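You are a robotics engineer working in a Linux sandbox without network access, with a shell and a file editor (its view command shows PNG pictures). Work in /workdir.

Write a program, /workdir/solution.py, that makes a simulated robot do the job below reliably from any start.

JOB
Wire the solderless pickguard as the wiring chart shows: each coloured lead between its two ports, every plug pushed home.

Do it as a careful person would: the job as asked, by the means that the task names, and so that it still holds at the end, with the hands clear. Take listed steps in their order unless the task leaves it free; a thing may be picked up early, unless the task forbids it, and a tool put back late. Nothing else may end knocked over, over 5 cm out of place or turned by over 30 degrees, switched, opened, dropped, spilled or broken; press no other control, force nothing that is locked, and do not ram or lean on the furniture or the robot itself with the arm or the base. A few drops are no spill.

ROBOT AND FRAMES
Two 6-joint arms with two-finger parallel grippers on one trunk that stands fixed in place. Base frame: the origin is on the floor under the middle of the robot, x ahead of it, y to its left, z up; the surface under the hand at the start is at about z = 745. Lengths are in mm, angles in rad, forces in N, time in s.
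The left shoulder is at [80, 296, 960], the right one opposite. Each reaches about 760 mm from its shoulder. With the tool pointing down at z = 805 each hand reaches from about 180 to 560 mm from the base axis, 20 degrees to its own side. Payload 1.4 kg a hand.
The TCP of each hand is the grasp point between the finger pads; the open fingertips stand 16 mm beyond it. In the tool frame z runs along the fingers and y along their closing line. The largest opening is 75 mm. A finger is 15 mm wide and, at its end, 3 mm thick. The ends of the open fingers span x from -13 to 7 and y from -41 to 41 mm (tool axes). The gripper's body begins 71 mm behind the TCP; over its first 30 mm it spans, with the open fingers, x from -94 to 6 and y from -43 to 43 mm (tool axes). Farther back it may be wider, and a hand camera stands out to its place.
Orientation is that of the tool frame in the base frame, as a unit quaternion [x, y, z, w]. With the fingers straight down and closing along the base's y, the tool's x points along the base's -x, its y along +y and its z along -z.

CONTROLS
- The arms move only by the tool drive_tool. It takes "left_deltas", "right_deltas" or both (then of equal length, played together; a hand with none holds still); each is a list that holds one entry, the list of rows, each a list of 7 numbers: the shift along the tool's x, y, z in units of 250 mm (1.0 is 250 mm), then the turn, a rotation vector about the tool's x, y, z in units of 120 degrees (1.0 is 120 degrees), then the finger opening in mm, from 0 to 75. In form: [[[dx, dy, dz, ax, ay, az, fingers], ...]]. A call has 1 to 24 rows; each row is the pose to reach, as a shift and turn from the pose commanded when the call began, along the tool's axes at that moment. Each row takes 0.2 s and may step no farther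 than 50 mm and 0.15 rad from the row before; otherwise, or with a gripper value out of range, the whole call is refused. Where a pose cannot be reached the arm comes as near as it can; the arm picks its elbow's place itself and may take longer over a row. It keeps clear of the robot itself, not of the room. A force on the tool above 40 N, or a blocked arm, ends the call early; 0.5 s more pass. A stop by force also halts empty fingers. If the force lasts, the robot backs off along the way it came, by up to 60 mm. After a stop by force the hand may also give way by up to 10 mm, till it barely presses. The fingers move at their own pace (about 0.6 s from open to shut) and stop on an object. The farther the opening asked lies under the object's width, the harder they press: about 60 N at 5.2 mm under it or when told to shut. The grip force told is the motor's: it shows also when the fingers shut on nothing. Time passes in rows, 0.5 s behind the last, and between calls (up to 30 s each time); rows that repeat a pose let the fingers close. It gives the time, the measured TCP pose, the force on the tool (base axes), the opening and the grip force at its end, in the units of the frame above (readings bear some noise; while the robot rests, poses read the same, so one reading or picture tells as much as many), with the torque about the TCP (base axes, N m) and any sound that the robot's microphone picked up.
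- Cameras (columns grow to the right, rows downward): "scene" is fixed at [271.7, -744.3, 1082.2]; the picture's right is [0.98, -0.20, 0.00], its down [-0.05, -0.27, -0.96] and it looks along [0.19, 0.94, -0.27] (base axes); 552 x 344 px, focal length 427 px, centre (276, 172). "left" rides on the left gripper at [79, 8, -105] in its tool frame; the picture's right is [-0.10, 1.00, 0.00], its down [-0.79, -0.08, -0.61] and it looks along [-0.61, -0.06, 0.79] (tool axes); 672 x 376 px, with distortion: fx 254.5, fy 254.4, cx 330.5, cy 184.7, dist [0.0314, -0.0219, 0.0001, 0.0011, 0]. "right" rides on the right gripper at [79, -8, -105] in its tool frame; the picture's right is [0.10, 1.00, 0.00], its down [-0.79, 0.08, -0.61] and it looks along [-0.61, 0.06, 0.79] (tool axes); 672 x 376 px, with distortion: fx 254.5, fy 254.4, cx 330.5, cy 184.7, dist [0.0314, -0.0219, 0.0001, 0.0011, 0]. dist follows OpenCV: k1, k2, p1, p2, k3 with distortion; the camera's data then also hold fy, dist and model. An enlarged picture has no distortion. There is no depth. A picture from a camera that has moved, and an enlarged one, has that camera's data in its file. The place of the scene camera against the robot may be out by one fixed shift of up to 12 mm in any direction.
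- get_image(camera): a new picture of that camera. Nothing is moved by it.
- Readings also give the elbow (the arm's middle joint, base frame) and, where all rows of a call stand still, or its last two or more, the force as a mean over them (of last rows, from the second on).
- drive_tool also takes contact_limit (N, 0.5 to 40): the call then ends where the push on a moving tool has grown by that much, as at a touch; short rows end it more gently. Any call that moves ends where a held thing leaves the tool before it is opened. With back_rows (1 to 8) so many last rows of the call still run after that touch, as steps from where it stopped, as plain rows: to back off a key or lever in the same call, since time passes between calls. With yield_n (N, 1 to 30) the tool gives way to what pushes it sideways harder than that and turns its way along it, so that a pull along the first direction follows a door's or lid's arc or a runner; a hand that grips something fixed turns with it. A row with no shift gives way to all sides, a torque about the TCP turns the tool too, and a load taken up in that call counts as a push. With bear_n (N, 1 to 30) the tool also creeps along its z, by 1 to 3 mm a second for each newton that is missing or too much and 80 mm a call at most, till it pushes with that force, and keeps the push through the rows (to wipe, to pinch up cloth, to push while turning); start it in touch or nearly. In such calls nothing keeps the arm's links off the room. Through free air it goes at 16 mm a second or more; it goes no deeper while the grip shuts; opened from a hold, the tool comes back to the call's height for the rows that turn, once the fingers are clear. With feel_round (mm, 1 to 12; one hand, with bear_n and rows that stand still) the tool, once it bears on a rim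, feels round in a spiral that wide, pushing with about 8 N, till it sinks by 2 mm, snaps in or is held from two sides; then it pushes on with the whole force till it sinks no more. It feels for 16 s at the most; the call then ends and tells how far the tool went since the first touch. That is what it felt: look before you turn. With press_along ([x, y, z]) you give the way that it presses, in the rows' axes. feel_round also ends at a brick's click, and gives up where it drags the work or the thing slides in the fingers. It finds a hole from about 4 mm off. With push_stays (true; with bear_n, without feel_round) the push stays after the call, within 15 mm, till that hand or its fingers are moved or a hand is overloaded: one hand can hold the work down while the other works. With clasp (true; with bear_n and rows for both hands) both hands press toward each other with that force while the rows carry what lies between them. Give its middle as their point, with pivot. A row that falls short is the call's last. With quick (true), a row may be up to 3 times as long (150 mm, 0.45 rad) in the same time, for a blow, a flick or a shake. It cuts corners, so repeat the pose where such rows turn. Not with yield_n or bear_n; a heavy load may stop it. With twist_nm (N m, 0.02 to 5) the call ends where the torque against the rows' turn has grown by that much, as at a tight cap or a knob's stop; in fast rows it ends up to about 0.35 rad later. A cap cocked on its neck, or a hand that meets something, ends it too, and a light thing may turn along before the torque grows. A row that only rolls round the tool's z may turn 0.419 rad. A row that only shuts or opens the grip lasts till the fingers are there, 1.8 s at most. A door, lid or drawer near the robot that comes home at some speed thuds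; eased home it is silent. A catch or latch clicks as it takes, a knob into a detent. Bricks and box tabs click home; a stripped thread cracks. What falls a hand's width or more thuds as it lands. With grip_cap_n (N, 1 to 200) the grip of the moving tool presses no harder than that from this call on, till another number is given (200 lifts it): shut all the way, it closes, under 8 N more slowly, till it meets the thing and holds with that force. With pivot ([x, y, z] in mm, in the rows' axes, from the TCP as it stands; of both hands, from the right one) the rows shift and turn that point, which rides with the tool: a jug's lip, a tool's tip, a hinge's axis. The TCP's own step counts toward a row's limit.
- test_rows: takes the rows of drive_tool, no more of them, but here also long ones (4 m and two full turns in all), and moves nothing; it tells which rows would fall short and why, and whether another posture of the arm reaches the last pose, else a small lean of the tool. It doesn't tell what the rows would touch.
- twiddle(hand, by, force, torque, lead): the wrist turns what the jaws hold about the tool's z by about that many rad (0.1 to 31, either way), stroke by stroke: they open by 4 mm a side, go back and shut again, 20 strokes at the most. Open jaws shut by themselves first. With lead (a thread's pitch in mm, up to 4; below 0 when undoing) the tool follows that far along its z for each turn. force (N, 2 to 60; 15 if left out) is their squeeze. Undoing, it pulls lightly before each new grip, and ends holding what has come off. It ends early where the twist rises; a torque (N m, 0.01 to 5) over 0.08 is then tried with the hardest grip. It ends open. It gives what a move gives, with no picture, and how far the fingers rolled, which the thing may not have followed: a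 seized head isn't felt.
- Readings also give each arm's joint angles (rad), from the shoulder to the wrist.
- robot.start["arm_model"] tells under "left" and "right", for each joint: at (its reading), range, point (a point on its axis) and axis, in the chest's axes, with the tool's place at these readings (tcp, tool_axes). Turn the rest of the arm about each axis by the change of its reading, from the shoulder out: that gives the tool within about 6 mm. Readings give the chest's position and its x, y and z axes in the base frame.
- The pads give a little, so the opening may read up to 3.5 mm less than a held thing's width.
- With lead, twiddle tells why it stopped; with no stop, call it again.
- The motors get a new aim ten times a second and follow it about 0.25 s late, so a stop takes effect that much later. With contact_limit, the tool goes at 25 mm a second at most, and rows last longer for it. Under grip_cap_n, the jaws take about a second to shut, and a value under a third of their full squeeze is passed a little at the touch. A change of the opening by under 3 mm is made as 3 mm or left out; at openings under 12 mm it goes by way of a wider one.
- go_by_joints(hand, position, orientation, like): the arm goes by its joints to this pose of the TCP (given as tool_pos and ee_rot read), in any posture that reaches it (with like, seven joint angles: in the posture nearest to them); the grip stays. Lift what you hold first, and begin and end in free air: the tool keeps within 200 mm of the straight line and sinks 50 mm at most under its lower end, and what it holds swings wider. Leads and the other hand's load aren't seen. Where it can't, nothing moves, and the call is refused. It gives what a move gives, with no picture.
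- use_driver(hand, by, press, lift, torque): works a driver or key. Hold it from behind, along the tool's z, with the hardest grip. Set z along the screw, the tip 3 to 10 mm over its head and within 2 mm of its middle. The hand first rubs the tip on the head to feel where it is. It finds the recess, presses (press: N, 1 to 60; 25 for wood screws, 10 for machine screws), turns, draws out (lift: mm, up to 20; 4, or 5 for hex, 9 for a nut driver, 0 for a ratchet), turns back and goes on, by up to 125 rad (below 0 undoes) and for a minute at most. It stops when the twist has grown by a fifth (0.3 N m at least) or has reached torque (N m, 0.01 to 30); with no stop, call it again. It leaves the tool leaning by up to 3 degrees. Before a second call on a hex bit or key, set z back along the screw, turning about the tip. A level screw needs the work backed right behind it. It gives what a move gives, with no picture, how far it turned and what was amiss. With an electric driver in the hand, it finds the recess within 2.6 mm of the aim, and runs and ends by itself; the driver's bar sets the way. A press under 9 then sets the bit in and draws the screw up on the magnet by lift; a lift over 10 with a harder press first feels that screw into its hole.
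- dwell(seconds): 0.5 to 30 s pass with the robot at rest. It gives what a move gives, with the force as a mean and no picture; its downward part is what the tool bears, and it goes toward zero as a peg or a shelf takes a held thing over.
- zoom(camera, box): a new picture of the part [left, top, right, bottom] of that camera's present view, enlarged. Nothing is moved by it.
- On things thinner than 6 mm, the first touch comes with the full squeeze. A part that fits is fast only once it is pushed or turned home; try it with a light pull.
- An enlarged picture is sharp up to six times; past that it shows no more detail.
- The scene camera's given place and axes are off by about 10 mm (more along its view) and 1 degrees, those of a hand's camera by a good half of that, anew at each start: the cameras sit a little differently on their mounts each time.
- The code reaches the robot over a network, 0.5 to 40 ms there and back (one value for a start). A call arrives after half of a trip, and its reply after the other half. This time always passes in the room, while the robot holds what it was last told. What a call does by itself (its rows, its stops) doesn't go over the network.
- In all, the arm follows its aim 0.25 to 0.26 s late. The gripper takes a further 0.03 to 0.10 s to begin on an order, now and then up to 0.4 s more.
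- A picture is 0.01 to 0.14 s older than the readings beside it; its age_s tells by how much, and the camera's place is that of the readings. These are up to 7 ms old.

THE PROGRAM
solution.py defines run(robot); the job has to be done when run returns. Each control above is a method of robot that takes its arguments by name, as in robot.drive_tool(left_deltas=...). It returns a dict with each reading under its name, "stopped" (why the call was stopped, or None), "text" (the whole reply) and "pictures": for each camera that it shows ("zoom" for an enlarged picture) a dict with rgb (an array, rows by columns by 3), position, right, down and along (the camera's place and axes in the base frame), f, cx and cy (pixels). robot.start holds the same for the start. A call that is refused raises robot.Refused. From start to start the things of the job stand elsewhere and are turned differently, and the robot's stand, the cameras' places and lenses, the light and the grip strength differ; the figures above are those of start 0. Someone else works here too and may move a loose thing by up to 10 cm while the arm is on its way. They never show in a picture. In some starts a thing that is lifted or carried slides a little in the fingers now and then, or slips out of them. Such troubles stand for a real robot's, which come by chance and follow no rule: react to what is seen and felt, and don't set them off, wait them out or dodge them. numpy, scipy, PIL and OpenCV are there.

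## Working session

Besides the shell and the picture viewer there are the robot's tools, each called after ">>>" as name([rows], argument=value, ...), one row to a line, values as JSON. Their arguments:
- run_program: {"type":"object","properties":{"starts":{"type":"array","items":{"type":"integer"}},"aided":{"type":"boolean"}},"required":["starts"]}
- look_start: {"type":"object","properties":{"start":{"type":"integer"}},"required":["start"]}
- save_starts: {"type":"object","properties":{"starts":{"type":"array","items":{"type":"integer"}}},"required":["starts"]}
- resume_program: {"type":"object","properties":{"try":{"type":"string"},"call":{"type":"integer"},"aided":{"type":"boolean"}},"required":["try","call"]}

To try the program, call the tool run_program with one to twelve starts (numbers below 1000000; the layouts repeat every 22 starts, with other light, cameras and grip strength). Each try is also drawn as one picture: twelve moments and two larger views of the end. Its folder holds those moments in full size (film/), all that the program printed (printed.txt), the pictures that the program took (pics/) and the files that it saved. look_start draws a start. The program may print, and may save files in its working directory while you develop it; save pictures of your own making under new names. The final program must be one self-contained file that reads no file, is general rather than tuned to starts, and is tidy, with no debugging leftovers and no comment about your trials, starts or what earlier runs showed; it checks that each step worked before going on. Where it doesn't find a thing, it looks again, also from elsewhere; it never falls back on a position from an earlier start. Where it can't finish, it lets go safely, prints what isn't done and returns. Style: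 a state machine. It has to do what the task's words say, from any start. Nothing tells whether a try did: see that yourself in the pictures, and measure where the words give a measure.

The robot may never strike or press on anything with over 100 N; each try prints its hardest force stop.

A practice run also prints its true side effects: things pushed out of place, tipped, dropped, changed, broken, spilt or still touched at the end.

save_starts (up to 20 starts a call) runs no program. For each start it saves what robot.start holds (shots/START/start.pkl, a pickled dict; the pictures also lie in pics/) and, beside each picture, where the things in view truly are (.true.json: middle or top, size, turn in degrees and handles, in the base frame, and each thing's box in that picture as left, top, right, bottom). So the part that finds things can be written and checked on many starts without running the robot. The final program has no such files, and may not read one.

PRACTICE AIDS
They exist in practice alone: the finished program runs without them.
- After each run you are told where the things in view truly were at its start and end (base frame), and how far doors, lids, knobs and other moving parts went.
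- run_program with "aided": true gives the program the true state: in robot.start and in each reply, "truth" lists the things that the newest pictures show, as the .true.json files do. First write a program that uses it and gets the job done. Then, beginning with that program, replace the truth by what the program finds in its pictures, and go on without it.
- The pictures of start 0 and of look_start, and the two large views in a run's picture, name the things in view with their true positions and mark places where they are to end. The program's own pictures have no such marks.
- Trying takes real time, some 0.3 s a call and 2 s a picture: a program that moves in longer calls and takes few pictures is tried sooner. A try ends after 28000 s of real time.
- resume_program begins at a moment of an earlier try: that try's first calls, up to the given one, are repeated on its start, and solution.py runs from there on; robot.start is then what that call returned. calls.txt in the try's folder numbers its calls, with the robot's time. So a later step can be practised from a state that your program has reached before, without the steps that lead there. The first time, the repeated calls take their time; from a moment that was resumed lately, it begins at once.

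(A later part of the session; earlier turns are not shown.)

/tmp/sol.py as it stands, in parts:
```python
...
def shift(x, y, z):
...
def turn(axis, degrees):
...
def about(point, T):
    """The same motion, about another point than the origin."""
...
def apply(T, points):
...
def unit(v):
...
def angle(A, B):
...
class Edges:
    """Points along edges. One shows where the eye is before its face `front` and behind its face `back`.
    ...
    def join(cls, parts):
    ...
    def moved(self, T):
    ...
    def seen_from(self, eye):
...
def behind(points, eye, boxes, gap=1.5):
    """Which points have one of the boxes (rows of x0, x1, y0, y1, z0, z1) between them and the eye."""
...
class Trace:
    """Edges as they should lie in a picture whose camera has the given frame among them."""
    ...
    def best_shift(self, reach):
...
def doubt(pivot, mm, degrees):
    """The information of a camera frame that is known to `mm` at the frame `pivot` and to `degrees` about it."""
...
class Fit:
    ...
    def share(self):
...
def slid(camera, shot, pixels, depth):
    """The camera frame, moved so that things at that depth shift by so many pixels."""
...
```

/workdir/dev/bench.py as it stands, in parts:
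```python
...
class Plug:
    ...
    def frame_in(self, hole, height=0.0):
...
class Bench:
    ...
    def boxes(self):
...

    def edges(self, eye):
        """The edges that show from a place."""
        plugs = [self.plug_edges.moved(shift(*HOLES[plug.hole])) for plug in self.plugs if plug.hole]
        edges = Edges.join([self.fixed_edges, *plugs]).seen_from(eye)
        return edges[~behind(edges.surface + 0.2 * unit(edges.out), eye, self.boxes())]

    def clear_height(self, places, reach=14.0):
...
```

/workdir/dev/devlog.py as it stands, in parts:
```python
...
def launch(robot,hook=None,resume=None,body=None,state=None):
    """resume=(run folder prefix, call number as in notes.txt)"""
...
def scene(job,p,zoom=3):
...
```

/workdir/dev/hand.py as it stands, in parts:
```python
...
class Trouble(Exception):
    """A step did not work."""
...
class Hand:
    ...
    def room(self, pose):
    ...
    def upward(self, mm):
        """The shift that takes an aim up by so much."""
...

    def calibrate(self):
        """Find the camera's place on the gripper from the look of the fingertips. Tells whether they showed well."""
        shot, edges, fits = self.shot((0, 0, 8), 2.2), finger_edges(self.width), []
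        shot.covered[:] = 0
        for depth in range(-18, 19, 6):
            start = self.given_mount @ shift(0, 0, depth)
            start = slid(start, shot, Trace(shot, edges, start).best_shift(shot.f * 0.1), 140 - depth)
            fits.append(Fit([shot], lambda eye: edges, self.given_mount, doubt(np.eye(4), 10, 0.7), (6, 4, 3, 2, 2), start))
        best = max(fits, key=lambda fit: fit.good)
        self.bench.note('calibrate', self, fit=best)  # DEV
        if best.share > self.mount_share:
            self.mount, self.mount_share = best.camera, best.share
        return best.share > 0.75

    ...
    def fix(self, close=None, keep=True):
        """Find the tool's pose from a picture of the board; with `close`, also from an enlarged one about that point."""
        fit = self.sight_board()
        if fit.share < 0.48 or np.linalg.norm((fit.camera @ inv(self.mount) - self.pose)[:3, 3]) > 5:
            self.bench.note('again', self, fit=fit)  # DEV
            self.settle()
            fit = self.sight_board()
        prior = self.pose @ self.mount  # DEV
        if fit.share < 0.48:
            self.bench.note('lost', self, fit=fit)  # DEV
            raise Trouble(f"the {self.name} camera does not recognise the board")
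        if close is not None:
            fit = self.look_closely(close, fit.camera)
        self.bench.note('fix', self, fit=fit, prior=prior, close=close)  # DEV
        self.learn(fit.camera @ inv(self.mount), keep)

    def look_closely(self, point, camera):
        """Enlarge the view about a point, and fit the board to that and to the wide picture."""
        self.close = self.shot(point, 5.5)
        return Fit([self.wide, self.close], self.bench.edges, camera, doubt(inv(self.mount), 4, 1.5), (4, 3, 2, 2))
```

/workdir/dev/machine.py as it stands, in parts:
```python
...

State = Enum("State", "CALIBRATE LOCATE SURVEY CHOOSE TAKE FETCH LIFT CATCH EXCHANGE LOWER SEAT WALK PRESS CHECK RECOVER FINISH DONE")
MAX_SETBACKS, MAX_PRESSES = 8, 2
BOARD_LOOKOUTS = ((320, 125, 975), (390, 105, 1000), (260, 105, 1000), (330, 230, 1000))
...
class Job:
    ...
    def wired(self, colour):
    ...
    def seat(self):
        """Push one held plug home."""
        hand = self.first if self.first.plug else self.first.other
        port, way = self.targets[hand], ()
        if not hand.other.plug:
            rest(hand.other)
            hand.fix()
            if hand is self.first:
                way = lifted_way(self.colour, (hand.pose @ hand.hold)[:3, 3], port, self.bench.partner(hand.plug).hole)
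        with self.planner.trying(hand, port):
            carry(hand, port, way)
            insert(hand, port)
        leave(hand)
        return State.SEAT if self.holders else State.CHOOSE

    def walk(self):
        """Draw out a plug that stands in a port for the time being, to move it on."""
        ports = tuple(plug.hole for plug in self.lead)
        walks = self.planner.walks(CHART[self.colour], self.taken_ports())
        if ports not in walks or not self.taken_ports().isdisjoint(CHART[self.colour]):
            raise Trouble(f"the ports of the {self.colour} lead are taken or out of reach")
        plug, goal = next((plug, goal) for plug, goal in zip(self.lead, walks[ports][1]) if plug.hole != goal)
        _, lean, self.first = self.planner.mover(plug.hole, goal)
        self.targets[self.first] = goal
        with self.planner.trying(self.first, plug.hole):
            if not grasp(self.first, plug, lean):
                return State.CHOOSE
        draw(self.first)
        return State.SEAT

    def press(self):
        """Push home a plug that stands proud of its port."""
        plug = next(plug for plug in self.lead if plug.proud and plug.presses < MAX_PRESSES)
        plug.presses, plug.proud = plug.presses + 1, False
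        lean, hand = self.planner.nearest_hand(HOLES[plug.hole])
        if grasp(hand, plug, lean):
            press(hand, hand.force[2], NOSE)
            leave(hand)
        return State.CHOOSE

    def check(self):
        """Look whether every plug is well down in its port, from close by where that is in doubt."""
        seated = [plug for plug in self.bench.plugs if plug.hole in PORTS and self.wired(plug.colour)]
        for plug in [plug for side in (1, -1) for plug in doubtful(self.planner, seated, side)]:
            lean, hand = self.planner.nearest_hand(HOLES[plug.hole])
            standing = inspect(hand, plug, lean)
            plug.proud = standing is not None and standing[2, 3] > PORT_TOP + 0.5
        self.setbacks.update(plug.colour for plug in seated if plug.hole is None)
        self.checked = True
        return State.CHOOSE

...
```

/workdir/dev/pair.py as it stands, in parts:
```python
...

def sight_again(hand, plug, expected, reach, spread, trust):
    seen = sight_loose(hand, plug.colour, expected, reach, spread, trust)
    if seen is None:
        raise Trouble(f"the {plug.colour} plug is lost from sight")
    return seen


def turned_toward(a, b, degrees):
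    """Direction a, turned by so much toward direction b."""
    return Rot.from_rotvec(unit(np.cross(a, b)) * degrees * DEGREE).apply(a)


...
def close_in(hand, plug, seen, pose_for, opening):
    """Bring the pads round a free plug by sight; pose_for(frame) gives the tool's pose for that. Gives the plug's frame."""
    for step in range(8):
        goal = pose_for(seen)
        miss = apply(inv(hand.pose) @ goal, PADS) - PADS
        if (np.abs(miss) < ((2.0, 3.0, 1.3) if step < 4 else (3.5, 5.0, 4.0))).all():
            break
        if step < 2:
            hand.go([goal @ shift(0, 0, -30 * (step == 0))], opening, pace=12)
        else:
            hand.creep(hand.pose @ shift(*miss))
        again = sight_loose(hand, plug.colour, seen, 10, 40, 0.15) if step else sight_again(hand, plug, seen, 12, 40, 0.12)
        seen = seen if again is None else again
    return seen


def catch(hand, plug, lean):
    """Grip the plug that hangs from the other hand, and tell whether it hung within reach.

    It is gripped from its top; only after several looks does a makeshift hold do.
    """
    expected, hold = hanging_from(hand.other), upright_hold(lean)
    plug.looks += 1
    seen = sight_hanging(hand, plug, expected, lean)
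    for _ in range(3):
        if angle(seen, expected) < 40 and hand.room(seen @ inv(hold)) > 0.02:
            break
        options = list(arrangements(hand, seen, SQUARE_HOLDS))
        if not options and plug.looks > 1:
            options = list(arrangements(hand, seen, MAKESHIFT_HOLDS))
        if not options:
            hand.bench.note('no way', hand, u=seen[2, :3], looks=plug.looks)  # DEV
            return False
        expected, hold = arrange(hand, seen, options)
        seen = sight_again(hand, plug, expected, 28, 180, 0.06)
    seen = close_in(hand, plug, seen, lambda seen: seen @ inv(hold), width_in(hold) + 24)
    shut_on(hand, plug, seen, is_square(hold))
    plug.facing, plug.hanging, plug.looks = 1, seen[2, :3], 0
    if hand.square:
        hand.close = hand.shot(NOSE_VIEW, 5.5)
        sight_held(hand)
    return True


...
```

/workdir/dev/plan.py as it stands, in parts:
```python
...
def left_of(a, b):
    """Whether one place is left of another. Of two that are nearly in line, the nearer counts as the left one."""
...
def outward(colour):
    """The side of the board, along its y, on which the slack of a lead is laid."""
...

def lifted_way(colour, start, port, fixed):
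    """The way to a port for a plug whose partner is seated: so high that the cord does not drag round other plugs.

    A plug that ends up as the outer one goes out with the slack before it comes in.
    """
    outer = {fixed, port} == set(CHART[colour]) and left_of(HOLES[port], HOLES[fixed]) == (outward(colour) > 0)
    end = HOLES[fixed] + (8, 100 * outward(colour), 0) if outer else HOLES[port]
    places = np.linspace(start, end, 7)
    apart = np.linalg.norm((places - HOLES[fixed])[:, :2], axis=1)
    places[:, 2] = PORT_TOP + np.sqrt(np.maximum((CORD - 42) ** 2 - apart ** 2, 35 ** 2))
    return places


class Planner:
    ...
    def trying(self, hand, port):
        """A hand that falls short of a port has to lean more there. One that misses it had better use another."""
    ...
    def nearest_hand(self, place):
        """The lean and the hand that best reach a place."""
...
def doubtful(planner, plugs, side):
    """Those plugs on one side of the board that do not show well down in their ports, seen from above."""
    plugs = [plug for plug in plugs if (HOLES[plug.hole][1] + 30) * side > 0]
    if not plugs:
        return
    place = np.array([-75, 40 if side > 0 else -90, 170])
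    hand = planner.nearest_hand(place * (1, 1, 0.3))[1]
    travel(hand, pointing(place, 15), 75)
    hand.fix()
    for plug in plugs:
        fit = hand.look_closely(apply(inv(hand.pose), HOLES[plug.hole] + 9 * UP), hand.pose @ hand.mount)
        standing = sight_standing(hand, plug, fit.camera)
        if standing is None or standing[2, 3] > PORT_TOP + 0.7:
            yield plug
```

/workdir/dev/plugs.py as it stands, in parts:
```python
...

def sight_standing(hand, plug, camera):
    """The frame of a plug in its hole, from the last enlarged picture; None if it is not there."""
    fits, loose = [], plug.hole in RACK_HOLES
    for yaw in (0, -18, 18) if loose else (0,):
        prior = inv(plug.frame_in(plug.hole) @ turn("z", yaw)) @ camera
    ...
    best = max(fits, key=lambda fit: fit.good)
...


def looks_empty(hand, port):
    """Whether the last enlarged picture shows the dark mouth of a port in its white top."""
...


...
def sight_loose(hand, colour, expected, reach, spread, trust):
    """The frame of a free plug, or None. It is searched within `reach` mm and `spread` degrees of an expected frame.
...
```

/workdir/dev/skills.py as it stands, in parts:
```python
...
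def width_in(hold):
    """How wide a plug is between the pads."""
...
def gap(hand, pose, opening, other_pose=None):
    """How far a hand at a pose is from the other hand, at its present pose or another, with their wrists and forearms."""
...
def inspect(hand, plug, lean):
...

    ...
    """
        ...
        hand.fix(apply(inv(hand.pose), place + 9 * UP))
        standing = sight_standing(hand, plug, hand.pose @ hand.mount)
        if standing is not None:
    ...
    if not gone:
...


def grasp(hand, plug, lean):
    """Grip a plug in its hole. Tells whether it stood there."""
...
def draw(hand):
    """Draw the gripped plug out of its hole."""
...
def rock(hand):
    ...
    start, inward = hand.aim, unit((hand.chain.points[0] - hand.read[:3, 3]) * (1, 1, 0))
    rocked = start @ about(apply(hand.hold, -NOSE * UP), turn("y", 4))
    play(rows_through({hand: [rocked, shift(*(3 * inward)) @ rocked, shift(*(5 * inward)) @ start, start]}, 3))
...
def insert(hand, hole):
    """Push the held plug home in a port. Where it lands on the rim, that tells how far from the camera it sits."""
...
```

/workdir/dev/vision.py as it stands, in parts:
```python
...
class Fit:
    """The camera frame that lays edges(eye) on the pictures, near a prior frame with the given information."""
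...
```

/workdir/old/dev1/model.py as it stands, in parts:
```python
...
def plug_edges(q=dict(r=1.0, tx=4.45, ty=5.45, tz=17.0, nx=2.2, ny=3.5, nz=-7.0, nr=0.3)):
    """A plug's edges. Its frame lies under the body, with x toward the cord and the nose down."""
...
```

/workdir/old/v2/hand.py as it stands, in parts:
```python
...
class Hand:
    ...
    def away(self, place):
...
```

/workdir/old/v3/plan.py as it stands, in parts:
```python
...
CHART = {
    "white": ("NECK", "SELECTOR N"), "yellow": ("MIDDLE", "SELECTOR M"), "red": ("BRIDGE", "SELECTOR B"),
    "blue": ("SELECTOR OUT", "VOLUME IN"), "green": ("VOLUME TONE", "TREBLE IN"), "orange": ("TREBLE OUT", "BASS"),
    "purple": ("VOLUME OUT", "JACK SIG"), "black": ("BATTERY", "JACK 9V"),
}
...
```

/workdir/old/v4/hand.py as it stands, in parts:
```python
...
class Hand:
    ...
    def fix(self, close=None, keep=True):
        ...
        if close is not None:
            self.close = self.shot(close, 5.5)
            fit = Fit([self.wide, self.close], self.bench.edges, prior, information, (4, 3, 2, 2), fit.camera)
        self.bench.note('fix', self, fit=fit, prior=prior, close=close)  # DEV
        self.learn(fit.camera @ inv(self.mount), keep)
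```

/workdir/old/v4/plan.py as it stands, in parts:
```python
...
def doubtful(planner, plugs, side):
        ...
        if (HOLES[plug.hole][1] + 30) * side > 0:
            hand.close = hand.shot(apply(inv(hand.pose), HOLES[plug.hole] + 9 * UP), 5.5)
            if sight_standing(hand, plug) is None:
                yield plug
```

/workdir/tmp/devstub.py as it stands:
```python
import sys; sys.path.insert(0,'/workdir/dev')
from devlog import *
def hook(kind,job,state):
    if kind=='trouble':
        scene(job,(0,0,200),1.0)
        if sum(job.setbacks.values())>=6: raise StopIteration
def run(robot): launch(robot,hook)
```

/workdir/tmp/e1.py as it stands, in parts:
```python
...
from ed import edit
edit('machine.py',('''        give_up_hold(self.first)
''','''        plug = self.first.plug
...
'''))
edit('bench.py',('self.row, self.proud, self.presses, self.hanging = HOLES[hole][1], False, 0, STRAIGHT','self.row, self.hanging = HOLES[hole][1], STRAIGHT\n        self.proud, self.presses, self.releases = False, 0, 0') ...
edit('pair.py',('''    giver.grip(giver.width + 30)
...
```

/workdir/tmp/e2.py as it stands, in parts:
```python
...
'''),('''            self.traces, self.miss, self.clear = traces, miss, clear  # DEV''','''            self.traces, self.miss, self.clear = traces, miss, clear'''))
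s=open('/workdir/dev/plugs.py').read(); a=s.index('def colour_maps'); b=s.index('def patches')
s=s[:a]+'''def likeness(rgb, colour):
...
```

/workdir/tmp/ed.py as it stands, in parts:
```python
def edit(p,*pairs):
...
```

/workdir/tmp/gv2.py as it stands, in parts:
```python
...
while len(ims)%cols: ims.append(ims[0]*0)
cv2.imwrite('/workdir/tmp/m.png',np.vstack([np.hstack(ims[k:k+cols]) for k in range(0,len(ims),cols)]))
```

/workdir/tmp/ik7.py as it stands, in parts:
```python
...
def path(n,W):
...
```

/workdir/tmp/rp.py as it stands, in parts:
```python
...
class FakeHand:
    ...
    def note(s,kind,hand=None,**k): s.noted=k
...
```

```bash
cd /workdir; cat > tmp/e40.py <<'EOF'
import sys; sys.path.insert(0,'/workdir/tmp')
from ed import edit
edit('bench.py',('''    def edges(self, eye):
        """The edges that show from a place."""
        plugs = [self.plug_edges.moved(shift(*HOLES[plug.hole])) for plug in self.plugs if plug.hole]
        edges = Edges.join([self.fixed_edges, *plugs]).seen_from(eye)
        return edges[~behind(edges.surface + 0.2 * unit(edges.out), eye, self.boxes())]
''','''    def shown(self, edges, eye):
        edges = edges.seen_from(eye)
        return edges[~behind(edges.surface + 0.2 * unit(edges.out), eye, self.boxes())]

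    def edges(self, eye):
        """The edges that show from a place."""
        plugs = [self.plug_edges.moved(shift(*HOLES[plug.hole])) for plug in self.plugs if plug.hole]
        return self.shown(Edges.join([self.fixed_edges, *plugs]), eye)
'''))
edit('plugs.py',(('def sight_standing','def looks_empty'),'''def camera_at(hand, port):
    """The camera's frame for the last enlarged picture, by the fixed parts round a port."""
    shot, camera, fixed = hand.close, hand.pose @ hand.mount, hand.bench.fixed_edges
    edges = partial(hand.bench.shown, fixed[np.linalg.norm(fixed.point - HOLES[port], axis=1) < 70])
    trace, socket = Trace(shot, edges(camera[:3, 3]), camera), inv(camera) @ shift(*HOLES[port])
    if len(trace) < 40:
        return camera
    start = slid(camera, shot, trace.best_shift(2.5 * shot.f / socket[2, 3]), socket[2, 3])
    return Fit([shot], edges, camera, doubt(socket, 0.7, 0.2), (5, 4, 3, 2, 2), start).camera


def sight_standing(hand, plug):
    """The frame of a plug in its hole, from the last enlarged picture; None if it is not there.

    In a rack it may be turned; in a port it may stand askew on a cord.
    """
    if plug.hole in RACK_HOLES:
        camera, spread = hand.pose @ hand.mount, ((1.2, 1.2, 0.4), (4, 4, 10))
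        guesses = [plug.frame_in(plug.hole) @ turn("z", yaw) for yaw in (0, -18, 18)]
    else:
        camera, spread = camera_at(hand, plug.hole), ((0.1, 0.5, 1.5), (2, 0.5, 2))
        guesses = [plug.frame_in(plug.hole, 0.3 * abs(tilt)) @ turn("x", tilt) for tilt in (0, -5, 5)]
    fits = [Fit([hand.close], standing_plug, inv(guess) @ camera, doubt(inv(camera) @ guess, *spread), (14, 10, 6, 4, 3, 2, 2))
            for guess in guesses]
    best = max(fits, key=lambda fit: fit.good)
    hand.bench.note('standing', hand, fit=best, plug=plug, frame=camera @ inv(best.camera))  # DEV
    return camera @ inv(best.camera) if best.share > 0.36 and best.count > 50 else None


def stands_proud(standing):
    """Whether either side of a plug is off the top of its port."""
    return apply(standing, [(0, -6, 0), (0, 6, 0)])[:, 2].max() > PORT_TOP + 0.8


'''))
edit('skills.py',('sight_standing(hand, plug, hand.pose @ hand.mount)','sight_standing(hand, plug)'),
('rocked = start @ about(','rocked = hand.upward(4) @ start @ about('))
edit('plan.py',('''        fit = hand.look_closely(apply(inv(hand.pose), HOLES[plug.hole] + 9 * UP), hand.pose @ hand.mount)
        standing = sight_standing(hand, plug, fit.camera)
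        if standing is None or standing[2, 3] > PORT_TOP + 0.7:
''','''        hand.close = hand.shot(apply(inv(hand.pose), HOLES[plug.hole] + 9 * UP), 5.5)
        standing = sight_standing(hand, plug)
        if standing is None or stands_proud(standing):
'''),
('''def lifted_way(colour, start, port, fixed):''','''def is_outer(colour, port):
    """Whether a port is the one of its lead's two on the side of the slack."""
    a, b = CHART[colour]
    return port == (a if left_of(HOLES[a], HOLES[b]) == (outward(colour) > 0) else b)


def lifted_way(colour, start, port, fixed):'''),
('''    outer = {fixed, port} == set(CHART[colour]) and left_of(HOLES[port], HOLES[fixed]) == (outward(colour) > 0)
''','''    outer = fixed in CHART[colour] and is_outer(colour, port)
'''))
edit('hand.py',('''            fit = self.look_closely(close, fit.camera)
''','''            self.close = self.shot(close, 5.5)
            fit = Fit([self.wide, self.close], self.bench.edges, fit.camera, doubt(inv(self.mount), 4, 1.5), (4, 3, 2, 2))
'''),('''
    def look_closely(self, point, camera):
        """Enlarge the view about a point, and fit the board to that and to the wide picture."""
        self.close = self.shot(point, 5.5)
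        return Fit([self.wide, self.close], self.bench.edges, camera, doubt(inv(self.mount), 4, 1.5), (4, 3, 2, 2))
''',''))
edit('machine.py',('SEAT WALK PRESS','SEAT WALK DRESS PRESS'),('MAX_PRESSES = 8, 2','MAX_PRESSES = 8, 3'),
('''        return State.SEAT if self.holders else State.CHOOSE

''','''        if self.holders:
            return State.SEAT
        return State.DRESS if len(way) and self.wired(self.colour) and not is_outer(self.colour, port) else State.CHOOSE

'''),
(('        _, lean, self.first = self.planner.mover','        lean, hand = self.planner.nearest_hand(HOLES[plug.hole])\n        if grasp'),'''        return self.unplug(plug, goal)

    def dress(self):
        """An inner plug that is moved last leaves the slack over free ports. Draw out the outer one, to take that away."""
        plug = next(plug for plug in self.lead if is_outer(self.colour, plug.hole))
        return self.unplug(plug, plug.hole)

    def press(self):
        """Push home a plug that stands proud of its port. If that has not helped, it may stand on its cord: plug it in anew."""
        plug = next(plug for plug in self.lead if plug.proud and plug.presses < MAX_PRESSES)
        plug.presses, plug.proud = plug.presses + 1, False
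        if plug.presses == 2:
            return self.unplug(plug, plug.hole)
'''),
('''    def calibrate(self):''','''    def unplug(self, plug, goal):
        """Draw a plug out of its port, to put it into the goal. Gives the next state."""
        mover = self.planner.mover(plug.hole, goal)
        if mover is None:
            raise Trouble(f"the {plug.colour} plug in {plug.hole} is out of reach")
        _, lean, self.first = mover
        self.targets[self.first] = goal
        with self.planner.trying(self.first, plug.hole):
            if not grasp(self.first, plug, lean):
                return State.CHOOSE
        draw(self.first)
        return State.SEAT

    def calibrate(self):'''),
('standing is not None and standing[2, 3] > PORT_TOP + 0.5','standing is not None and stands_proud(standing)'))
edit('pair.py',('''        if angle(seen, expected) < 40 and hand.room(seen @ inv(hold)) > 0.02:
''','''        pose = seen @ inv(hold)
        if angle(seen, expected) < 40 and hand.room(pose) > 0.02 and gap(hand, pose, width_in(hold) + 24) > 0:
'''),
(('def sight_again','def turned_toward'),''),
('''        again = sight_loose(hand, plug.colour, seen, 10, 40, 0.15) if step else sight_again(hand, plug, seen, 12, 40, 0.12)
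        seen = seen if again is None else again
''','''        again = sight_loose(hand, plug.colour, seen, 11, 40, 0.14)
        if again is not None and angle(again, seen) < 50:
            seen = again
        elif step == 0:
            raise Trouble(f"the {plug.colour} plug is not found again from close by")
'''),
('''        seen = sight_again(hand, plug, expected, 28, 180, 0.06)
''','''        seen = sight_loose(hand, plug.colour, expected, 28, 180, 0.06)
        if seen is None:
            raise Trouble(f"the {plug.colour} plug is lost from sight")
'''))
EOF
cat tmp/ed.py; python tmp/e40.py; sed -n '/def seat/,/def check/p' dev/machine.py; python tmp/build.py tmp/b.py; python tmp/lint.py tmp/b.py
```

```text
def edit(p,*pairs):
    p='/workdir/dev/'+p; s=open(p).read()
    for a,b in pairs:
        if isinstance(a,tuple): i=s.index(a[0]); j=s.index(a[1],i) if a[1] else len(s); s=s[:i]+b+s[j:]; continue
        assert s.count(a)==1,(p,a,s.count(a))
        s=s.replace(a,b)
    open(p,'w').write(s)
    def seat(self):
        """Push one held plug home."""
        hand = self.first if self.first.plug else self.first.other
        port, way = self.targets[hand], ()
        if not hand.other.plug:
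            rest(hand.other)
            hand.fix()
            if hand is self.first:
                way = lifted_way(self.colour, (hand.pose @ hand.hold)[:3, 3], port, self.bench.partner(hand.plug).hole)
        with self.planner.trying(hand, port):
            carry(hand, port, way)
            insert(hand, port)
        leave(hand)
        if self.holders:
            return State.SEAT
        return State.DRESS if len(way) and self.wired(self.colour) and not is_outer(self.colour, port) else State.CHOOSE

    def walk(self):
        """Draw out a plug that stands in a port for the time being, to move it on."""
        ports = tuple(plug.hole for plug in self.lead)
        walks = self.planner.walks(CHART[self.colour], self.taken_ports())
        if ports not in walks or not self.taken_ports().isdisjoint(CHART[self.colour]):
            raise Trouble(f"the ports of the {self.colour} lead are taken or out of reach")
        plug, goal = next((plug, goal) for plug, goal in zip(self.lead, walks[ports][1]) if plug.hole != goal)
        return self.unplug(plug, goal)

    def dress(self):
        """An inner plug that is moved last leaves the slack over free ports. Draw out the outer one, to take that away."""
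        plug = next(plug for plug in self.lead if is_outer(self.colour, plug.hole))
        return self.unplug(plug, plug.hole)

    def press(self):
        """Push home a plug that stands proud of its port. If that has not helped, it may stand on its cord: plug it in anew."""
        plug = next(plug for plug in self.lead if plug.proud and plug.presses < MAX_PRESSES)
        plug.presses, plug.proud = plug.presses + 1, False
        if plug.presses == 2:
            return self.unplug(plug, plug.hole)
        lean, hand = self.planner.nearest_hand(HOLES[plug.hole])
        if grasp(hand, plug, lean):
            press(hand, hand.force[2], NOSE)
            leave(hand)
        return State.CHOOSE

    def check(self):
unused local name genexpr
unused local colour box
unused local step box
unused local opening hand_points
unused local side loose_plug
unused local image slopes
unused local self sample
unused local start rows_through
unused local aim rows_through
unused local trouble go_together
unused local back creep
unused local eye lambda
unused local information fit_board
unused local u board_candidates
unused local v board_candidates
unused local camera white_of
unused local inside read_racks
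unused local hand read_racks
unused local rows read_racks
unused local spread sight_standing
unused local corners sight_held
unused local outward plug_looks
unused local gx feature_maps
unused local gy feature_maps
unused local excess slackened
unused local hand slackened
unused local sign slackened
unused local dice glide
unused local tilt carry
unused local hanging stances
unused local place poses_to_point
unused local least poses_to_point
unused local self walks
unused local taken walks
unused local self ports_for
unused local limit ports_for
unused local left first_ports
unused local right first_ports
unused local staying choose_ports
unused local lean calibrate
unused local x locate
unused local y locate
unused local z locate
unused local x survey
unused local y survey
unused local z survey
unused top {'run'}
dups set()
unused attrs set()
unused methods {'catch', 'press', 'survey', 'seat', 'finish', 'check', 'lift', 'locate', 'choose', 'exchange', 'fetch', 'walk', 'recover', 'dress'}
long [(573, 131), (1004, 134), (1230, 132), (1931, 140)]
```

```bash
cd /workdir; cat > solution.py <<'EOF'
import sys; sys.path.insert(0,'/workdir/dev')
from devlog import *
import pair
pair.OVERBEND=4
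def hook(kind,job,state):
    if kind=='trouble':
        scene(job,(0,0,200),1.0)
        if sum(job.setbacks.values())>=3: raise StopIteration
    if state is State.SEAT: raise StopIteration
def run(robot): launch(robot,hook,resume=('039_start255',416))
EOF
sed -n 414,418p runs/039_start255/calls.txt | cut -c1-150
```

```text
414 606.6 s drive_tool
415 606.7 s zoom
416 610.2 s drive_tool
417 616.3 s drive_tool
418 617.7 s drive_tool
```

>>> resume_program(try="039_start255", call=416)

```text
start 255: the program ran to its end; ended at 804 s after 89 calls; force stops 0; side effects: lm purple lead a is still touched; lm purple lead b is still touched; picture: runs/040_start255/film.png
truly, at the start (base frame, mm): white lead middle [370.0, 326.0, 759.0]; white plug middle [290.0, 326.0, 758.0], turned 0.0 degrees; white plug middle [450.0, 326.0, 758.0], turned -180.0 degrees; yellow lead middle [370.0, 250.0, 759.0]; yellow plug middle [290.0, 250.0, 758.0], turned 0.0 degrees; yellow plug middle [450.0, 250.0, 758.0], turned -180.0 degrees; red lead middle [370.0, 364.0, 759.0]; red plug middle [290.0, 364.0, 758.0], turned 0.0 degrees; red plug middle [450.0, 364.0, 758.0], turned -180.0 degrees; blue lead middle [370.0, 288.0, 759.0]; blue plug middle [290.0, 288.0, 758.0], turned 0.0 degrees; blue plug middle [450.0, 288.0, 758.0], turned -180.0 degrees; green lead middle [370.0, -236.0, 759.0]; green plug middle [290.0, -236.0, 758.0], turned 0.0 degrees; green plug middle [450.0, -236.0, 758.0], turned -180.0 degrees; orange lead middle [370.0, -160.0, 759.0]
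truly, at the end (base frame, mm): white lead middle [390.0, 156.0, 795.0]; white plug middle [333.0, 144.0, 801.0], turned 0.0 degrees; white plug middle [390.0, 135.0, 801.0], turned 2.0 degrees; yellow lead middle [395.0, 112.0, 810.0]; yellow plug middle [333.0, 116.0, 801.0], turned 0.0 degrees; yellow plug middle [390.0, 77.0, 801.0], turned 1.0 degrees; red lead middle [395.0, 64.0, 807.0]; red plug middle [333.0, 88.0, 801.0], turned 1.0 degrees; red plug middle [390.0, 19.0, 801.0], turned 1.0 degrees; blue lead middle [370.0, 288.0, 759.0]; blue plug middle [290.0, 288.0, 758.0], turned 0.0 degrees; blue plug middle [450.0, 288.0, 758.0], turned -180.0 degrees; green lead middle [370.0, -236.0, 759.0]; green plug middle [290.0, -236.0, 758.0], turned 0.0 degrees; green plug middle [450.0, -236.0, 758.0], turned -180.0 degrees; orange lead middle [321.0, -86.0, 793.0]
```

```bash
cd /workdir; cat > tmp/ex.sh <<'EOF'
grep -E "===== (CATCH|EXCH|LOWER|SEAT)|TROUBLE|arrange|face|release|no way|loose" runs/$1/notes.txt | awk '/=====/{print;f=1;next} /loose/{if(f)print;f=0;next} {print}' | cut -c1-170 | sed 's/\[.VOLUME.*//; s/share.*off/off/'
EOF
sh tmp/ex.sh 040_start255
```

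```text
416 t610.2 ===== EXCHANGE purple 
418 t618.4 l      face cost=241.71 along=[0.04 1.   0.  ] leaving=[0.97 0.01 0.24] n=35
418 t618.4 l      release limit=0
439 t643.5 ===== CATCH purple 
442 t650.1 l     loose  [  89.86 -159.73  441.39] up [ 44.   -26.94] yaw 167 off 162 deg [ -5.61  12.4  -12.23]
442 t650.1 l      no way u=[ 0.89 -0.13  0.44] looks=1
446 t666.2 ===== CATCH purple 
450 t677.1 l     loose  [ 135.51 -214.51  458.14] up [-49.8  16.7] yaw -11 off 38 deg [23.   19.57 -5.4 ]
450 t677.1 l      arrange u=[ 0.92 -0.05  0.4 ] tool=[ 0. -1.  0.] pads=[ 0. -0. -1.] score=1.09 at=[ 405.  -95. 1090.] turn=30.0 rise=0.0 n=47
460 t711.6 ===== EXCHANGE purple 
462 t721.2 l      face cost=148.71 along=[ 0.03  0.77 -0.64] leaving=[ 0.97 -0.24  0.1 ] n=37
462 t721.2 l      release limit=15
481 t744.3 ===== CATCH purple 
484 t750.6 l     loose  [  89.19 -152.81  443.49] up [ 11.42 -52.46] yaw 129 off 153 deg [ -0.82  17.33 -15.03]
484 t750.6 l      no way u=[ 0.92 -0.16  0.35] looks=1
488 t766.6 ===== CATCH purple 
492 t777.4 l     loose  [ 131.16 -217.    455.45] up [-23.57  48.03] yaw -38 off 27 deg [18.14 18.79 -6.95]
498 t790.6 ===== LOWER purple 
505 t803.7 ===== SEAT purple 
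```

```bash
cd /workdir; cp tmp/devstub.py solution.py; cp -r dev old/dev_041; cd tmp; timeout 300 python k13.py usual 0 4 v | tail -5
```

```text
      glide k=0.0 of=1.0 detour=0.0
2 r sq ok gap 41 ['lower', 'bring_down'] far 126 LOWER 1s  
      glide k=0.0 of=1.0 detour=0.0
3 r sq ok gap 41 ['lower', 'bring_down'] far 126 LOWER 1s  
      glide k=0.0 of=1.0 detour=0.0
```

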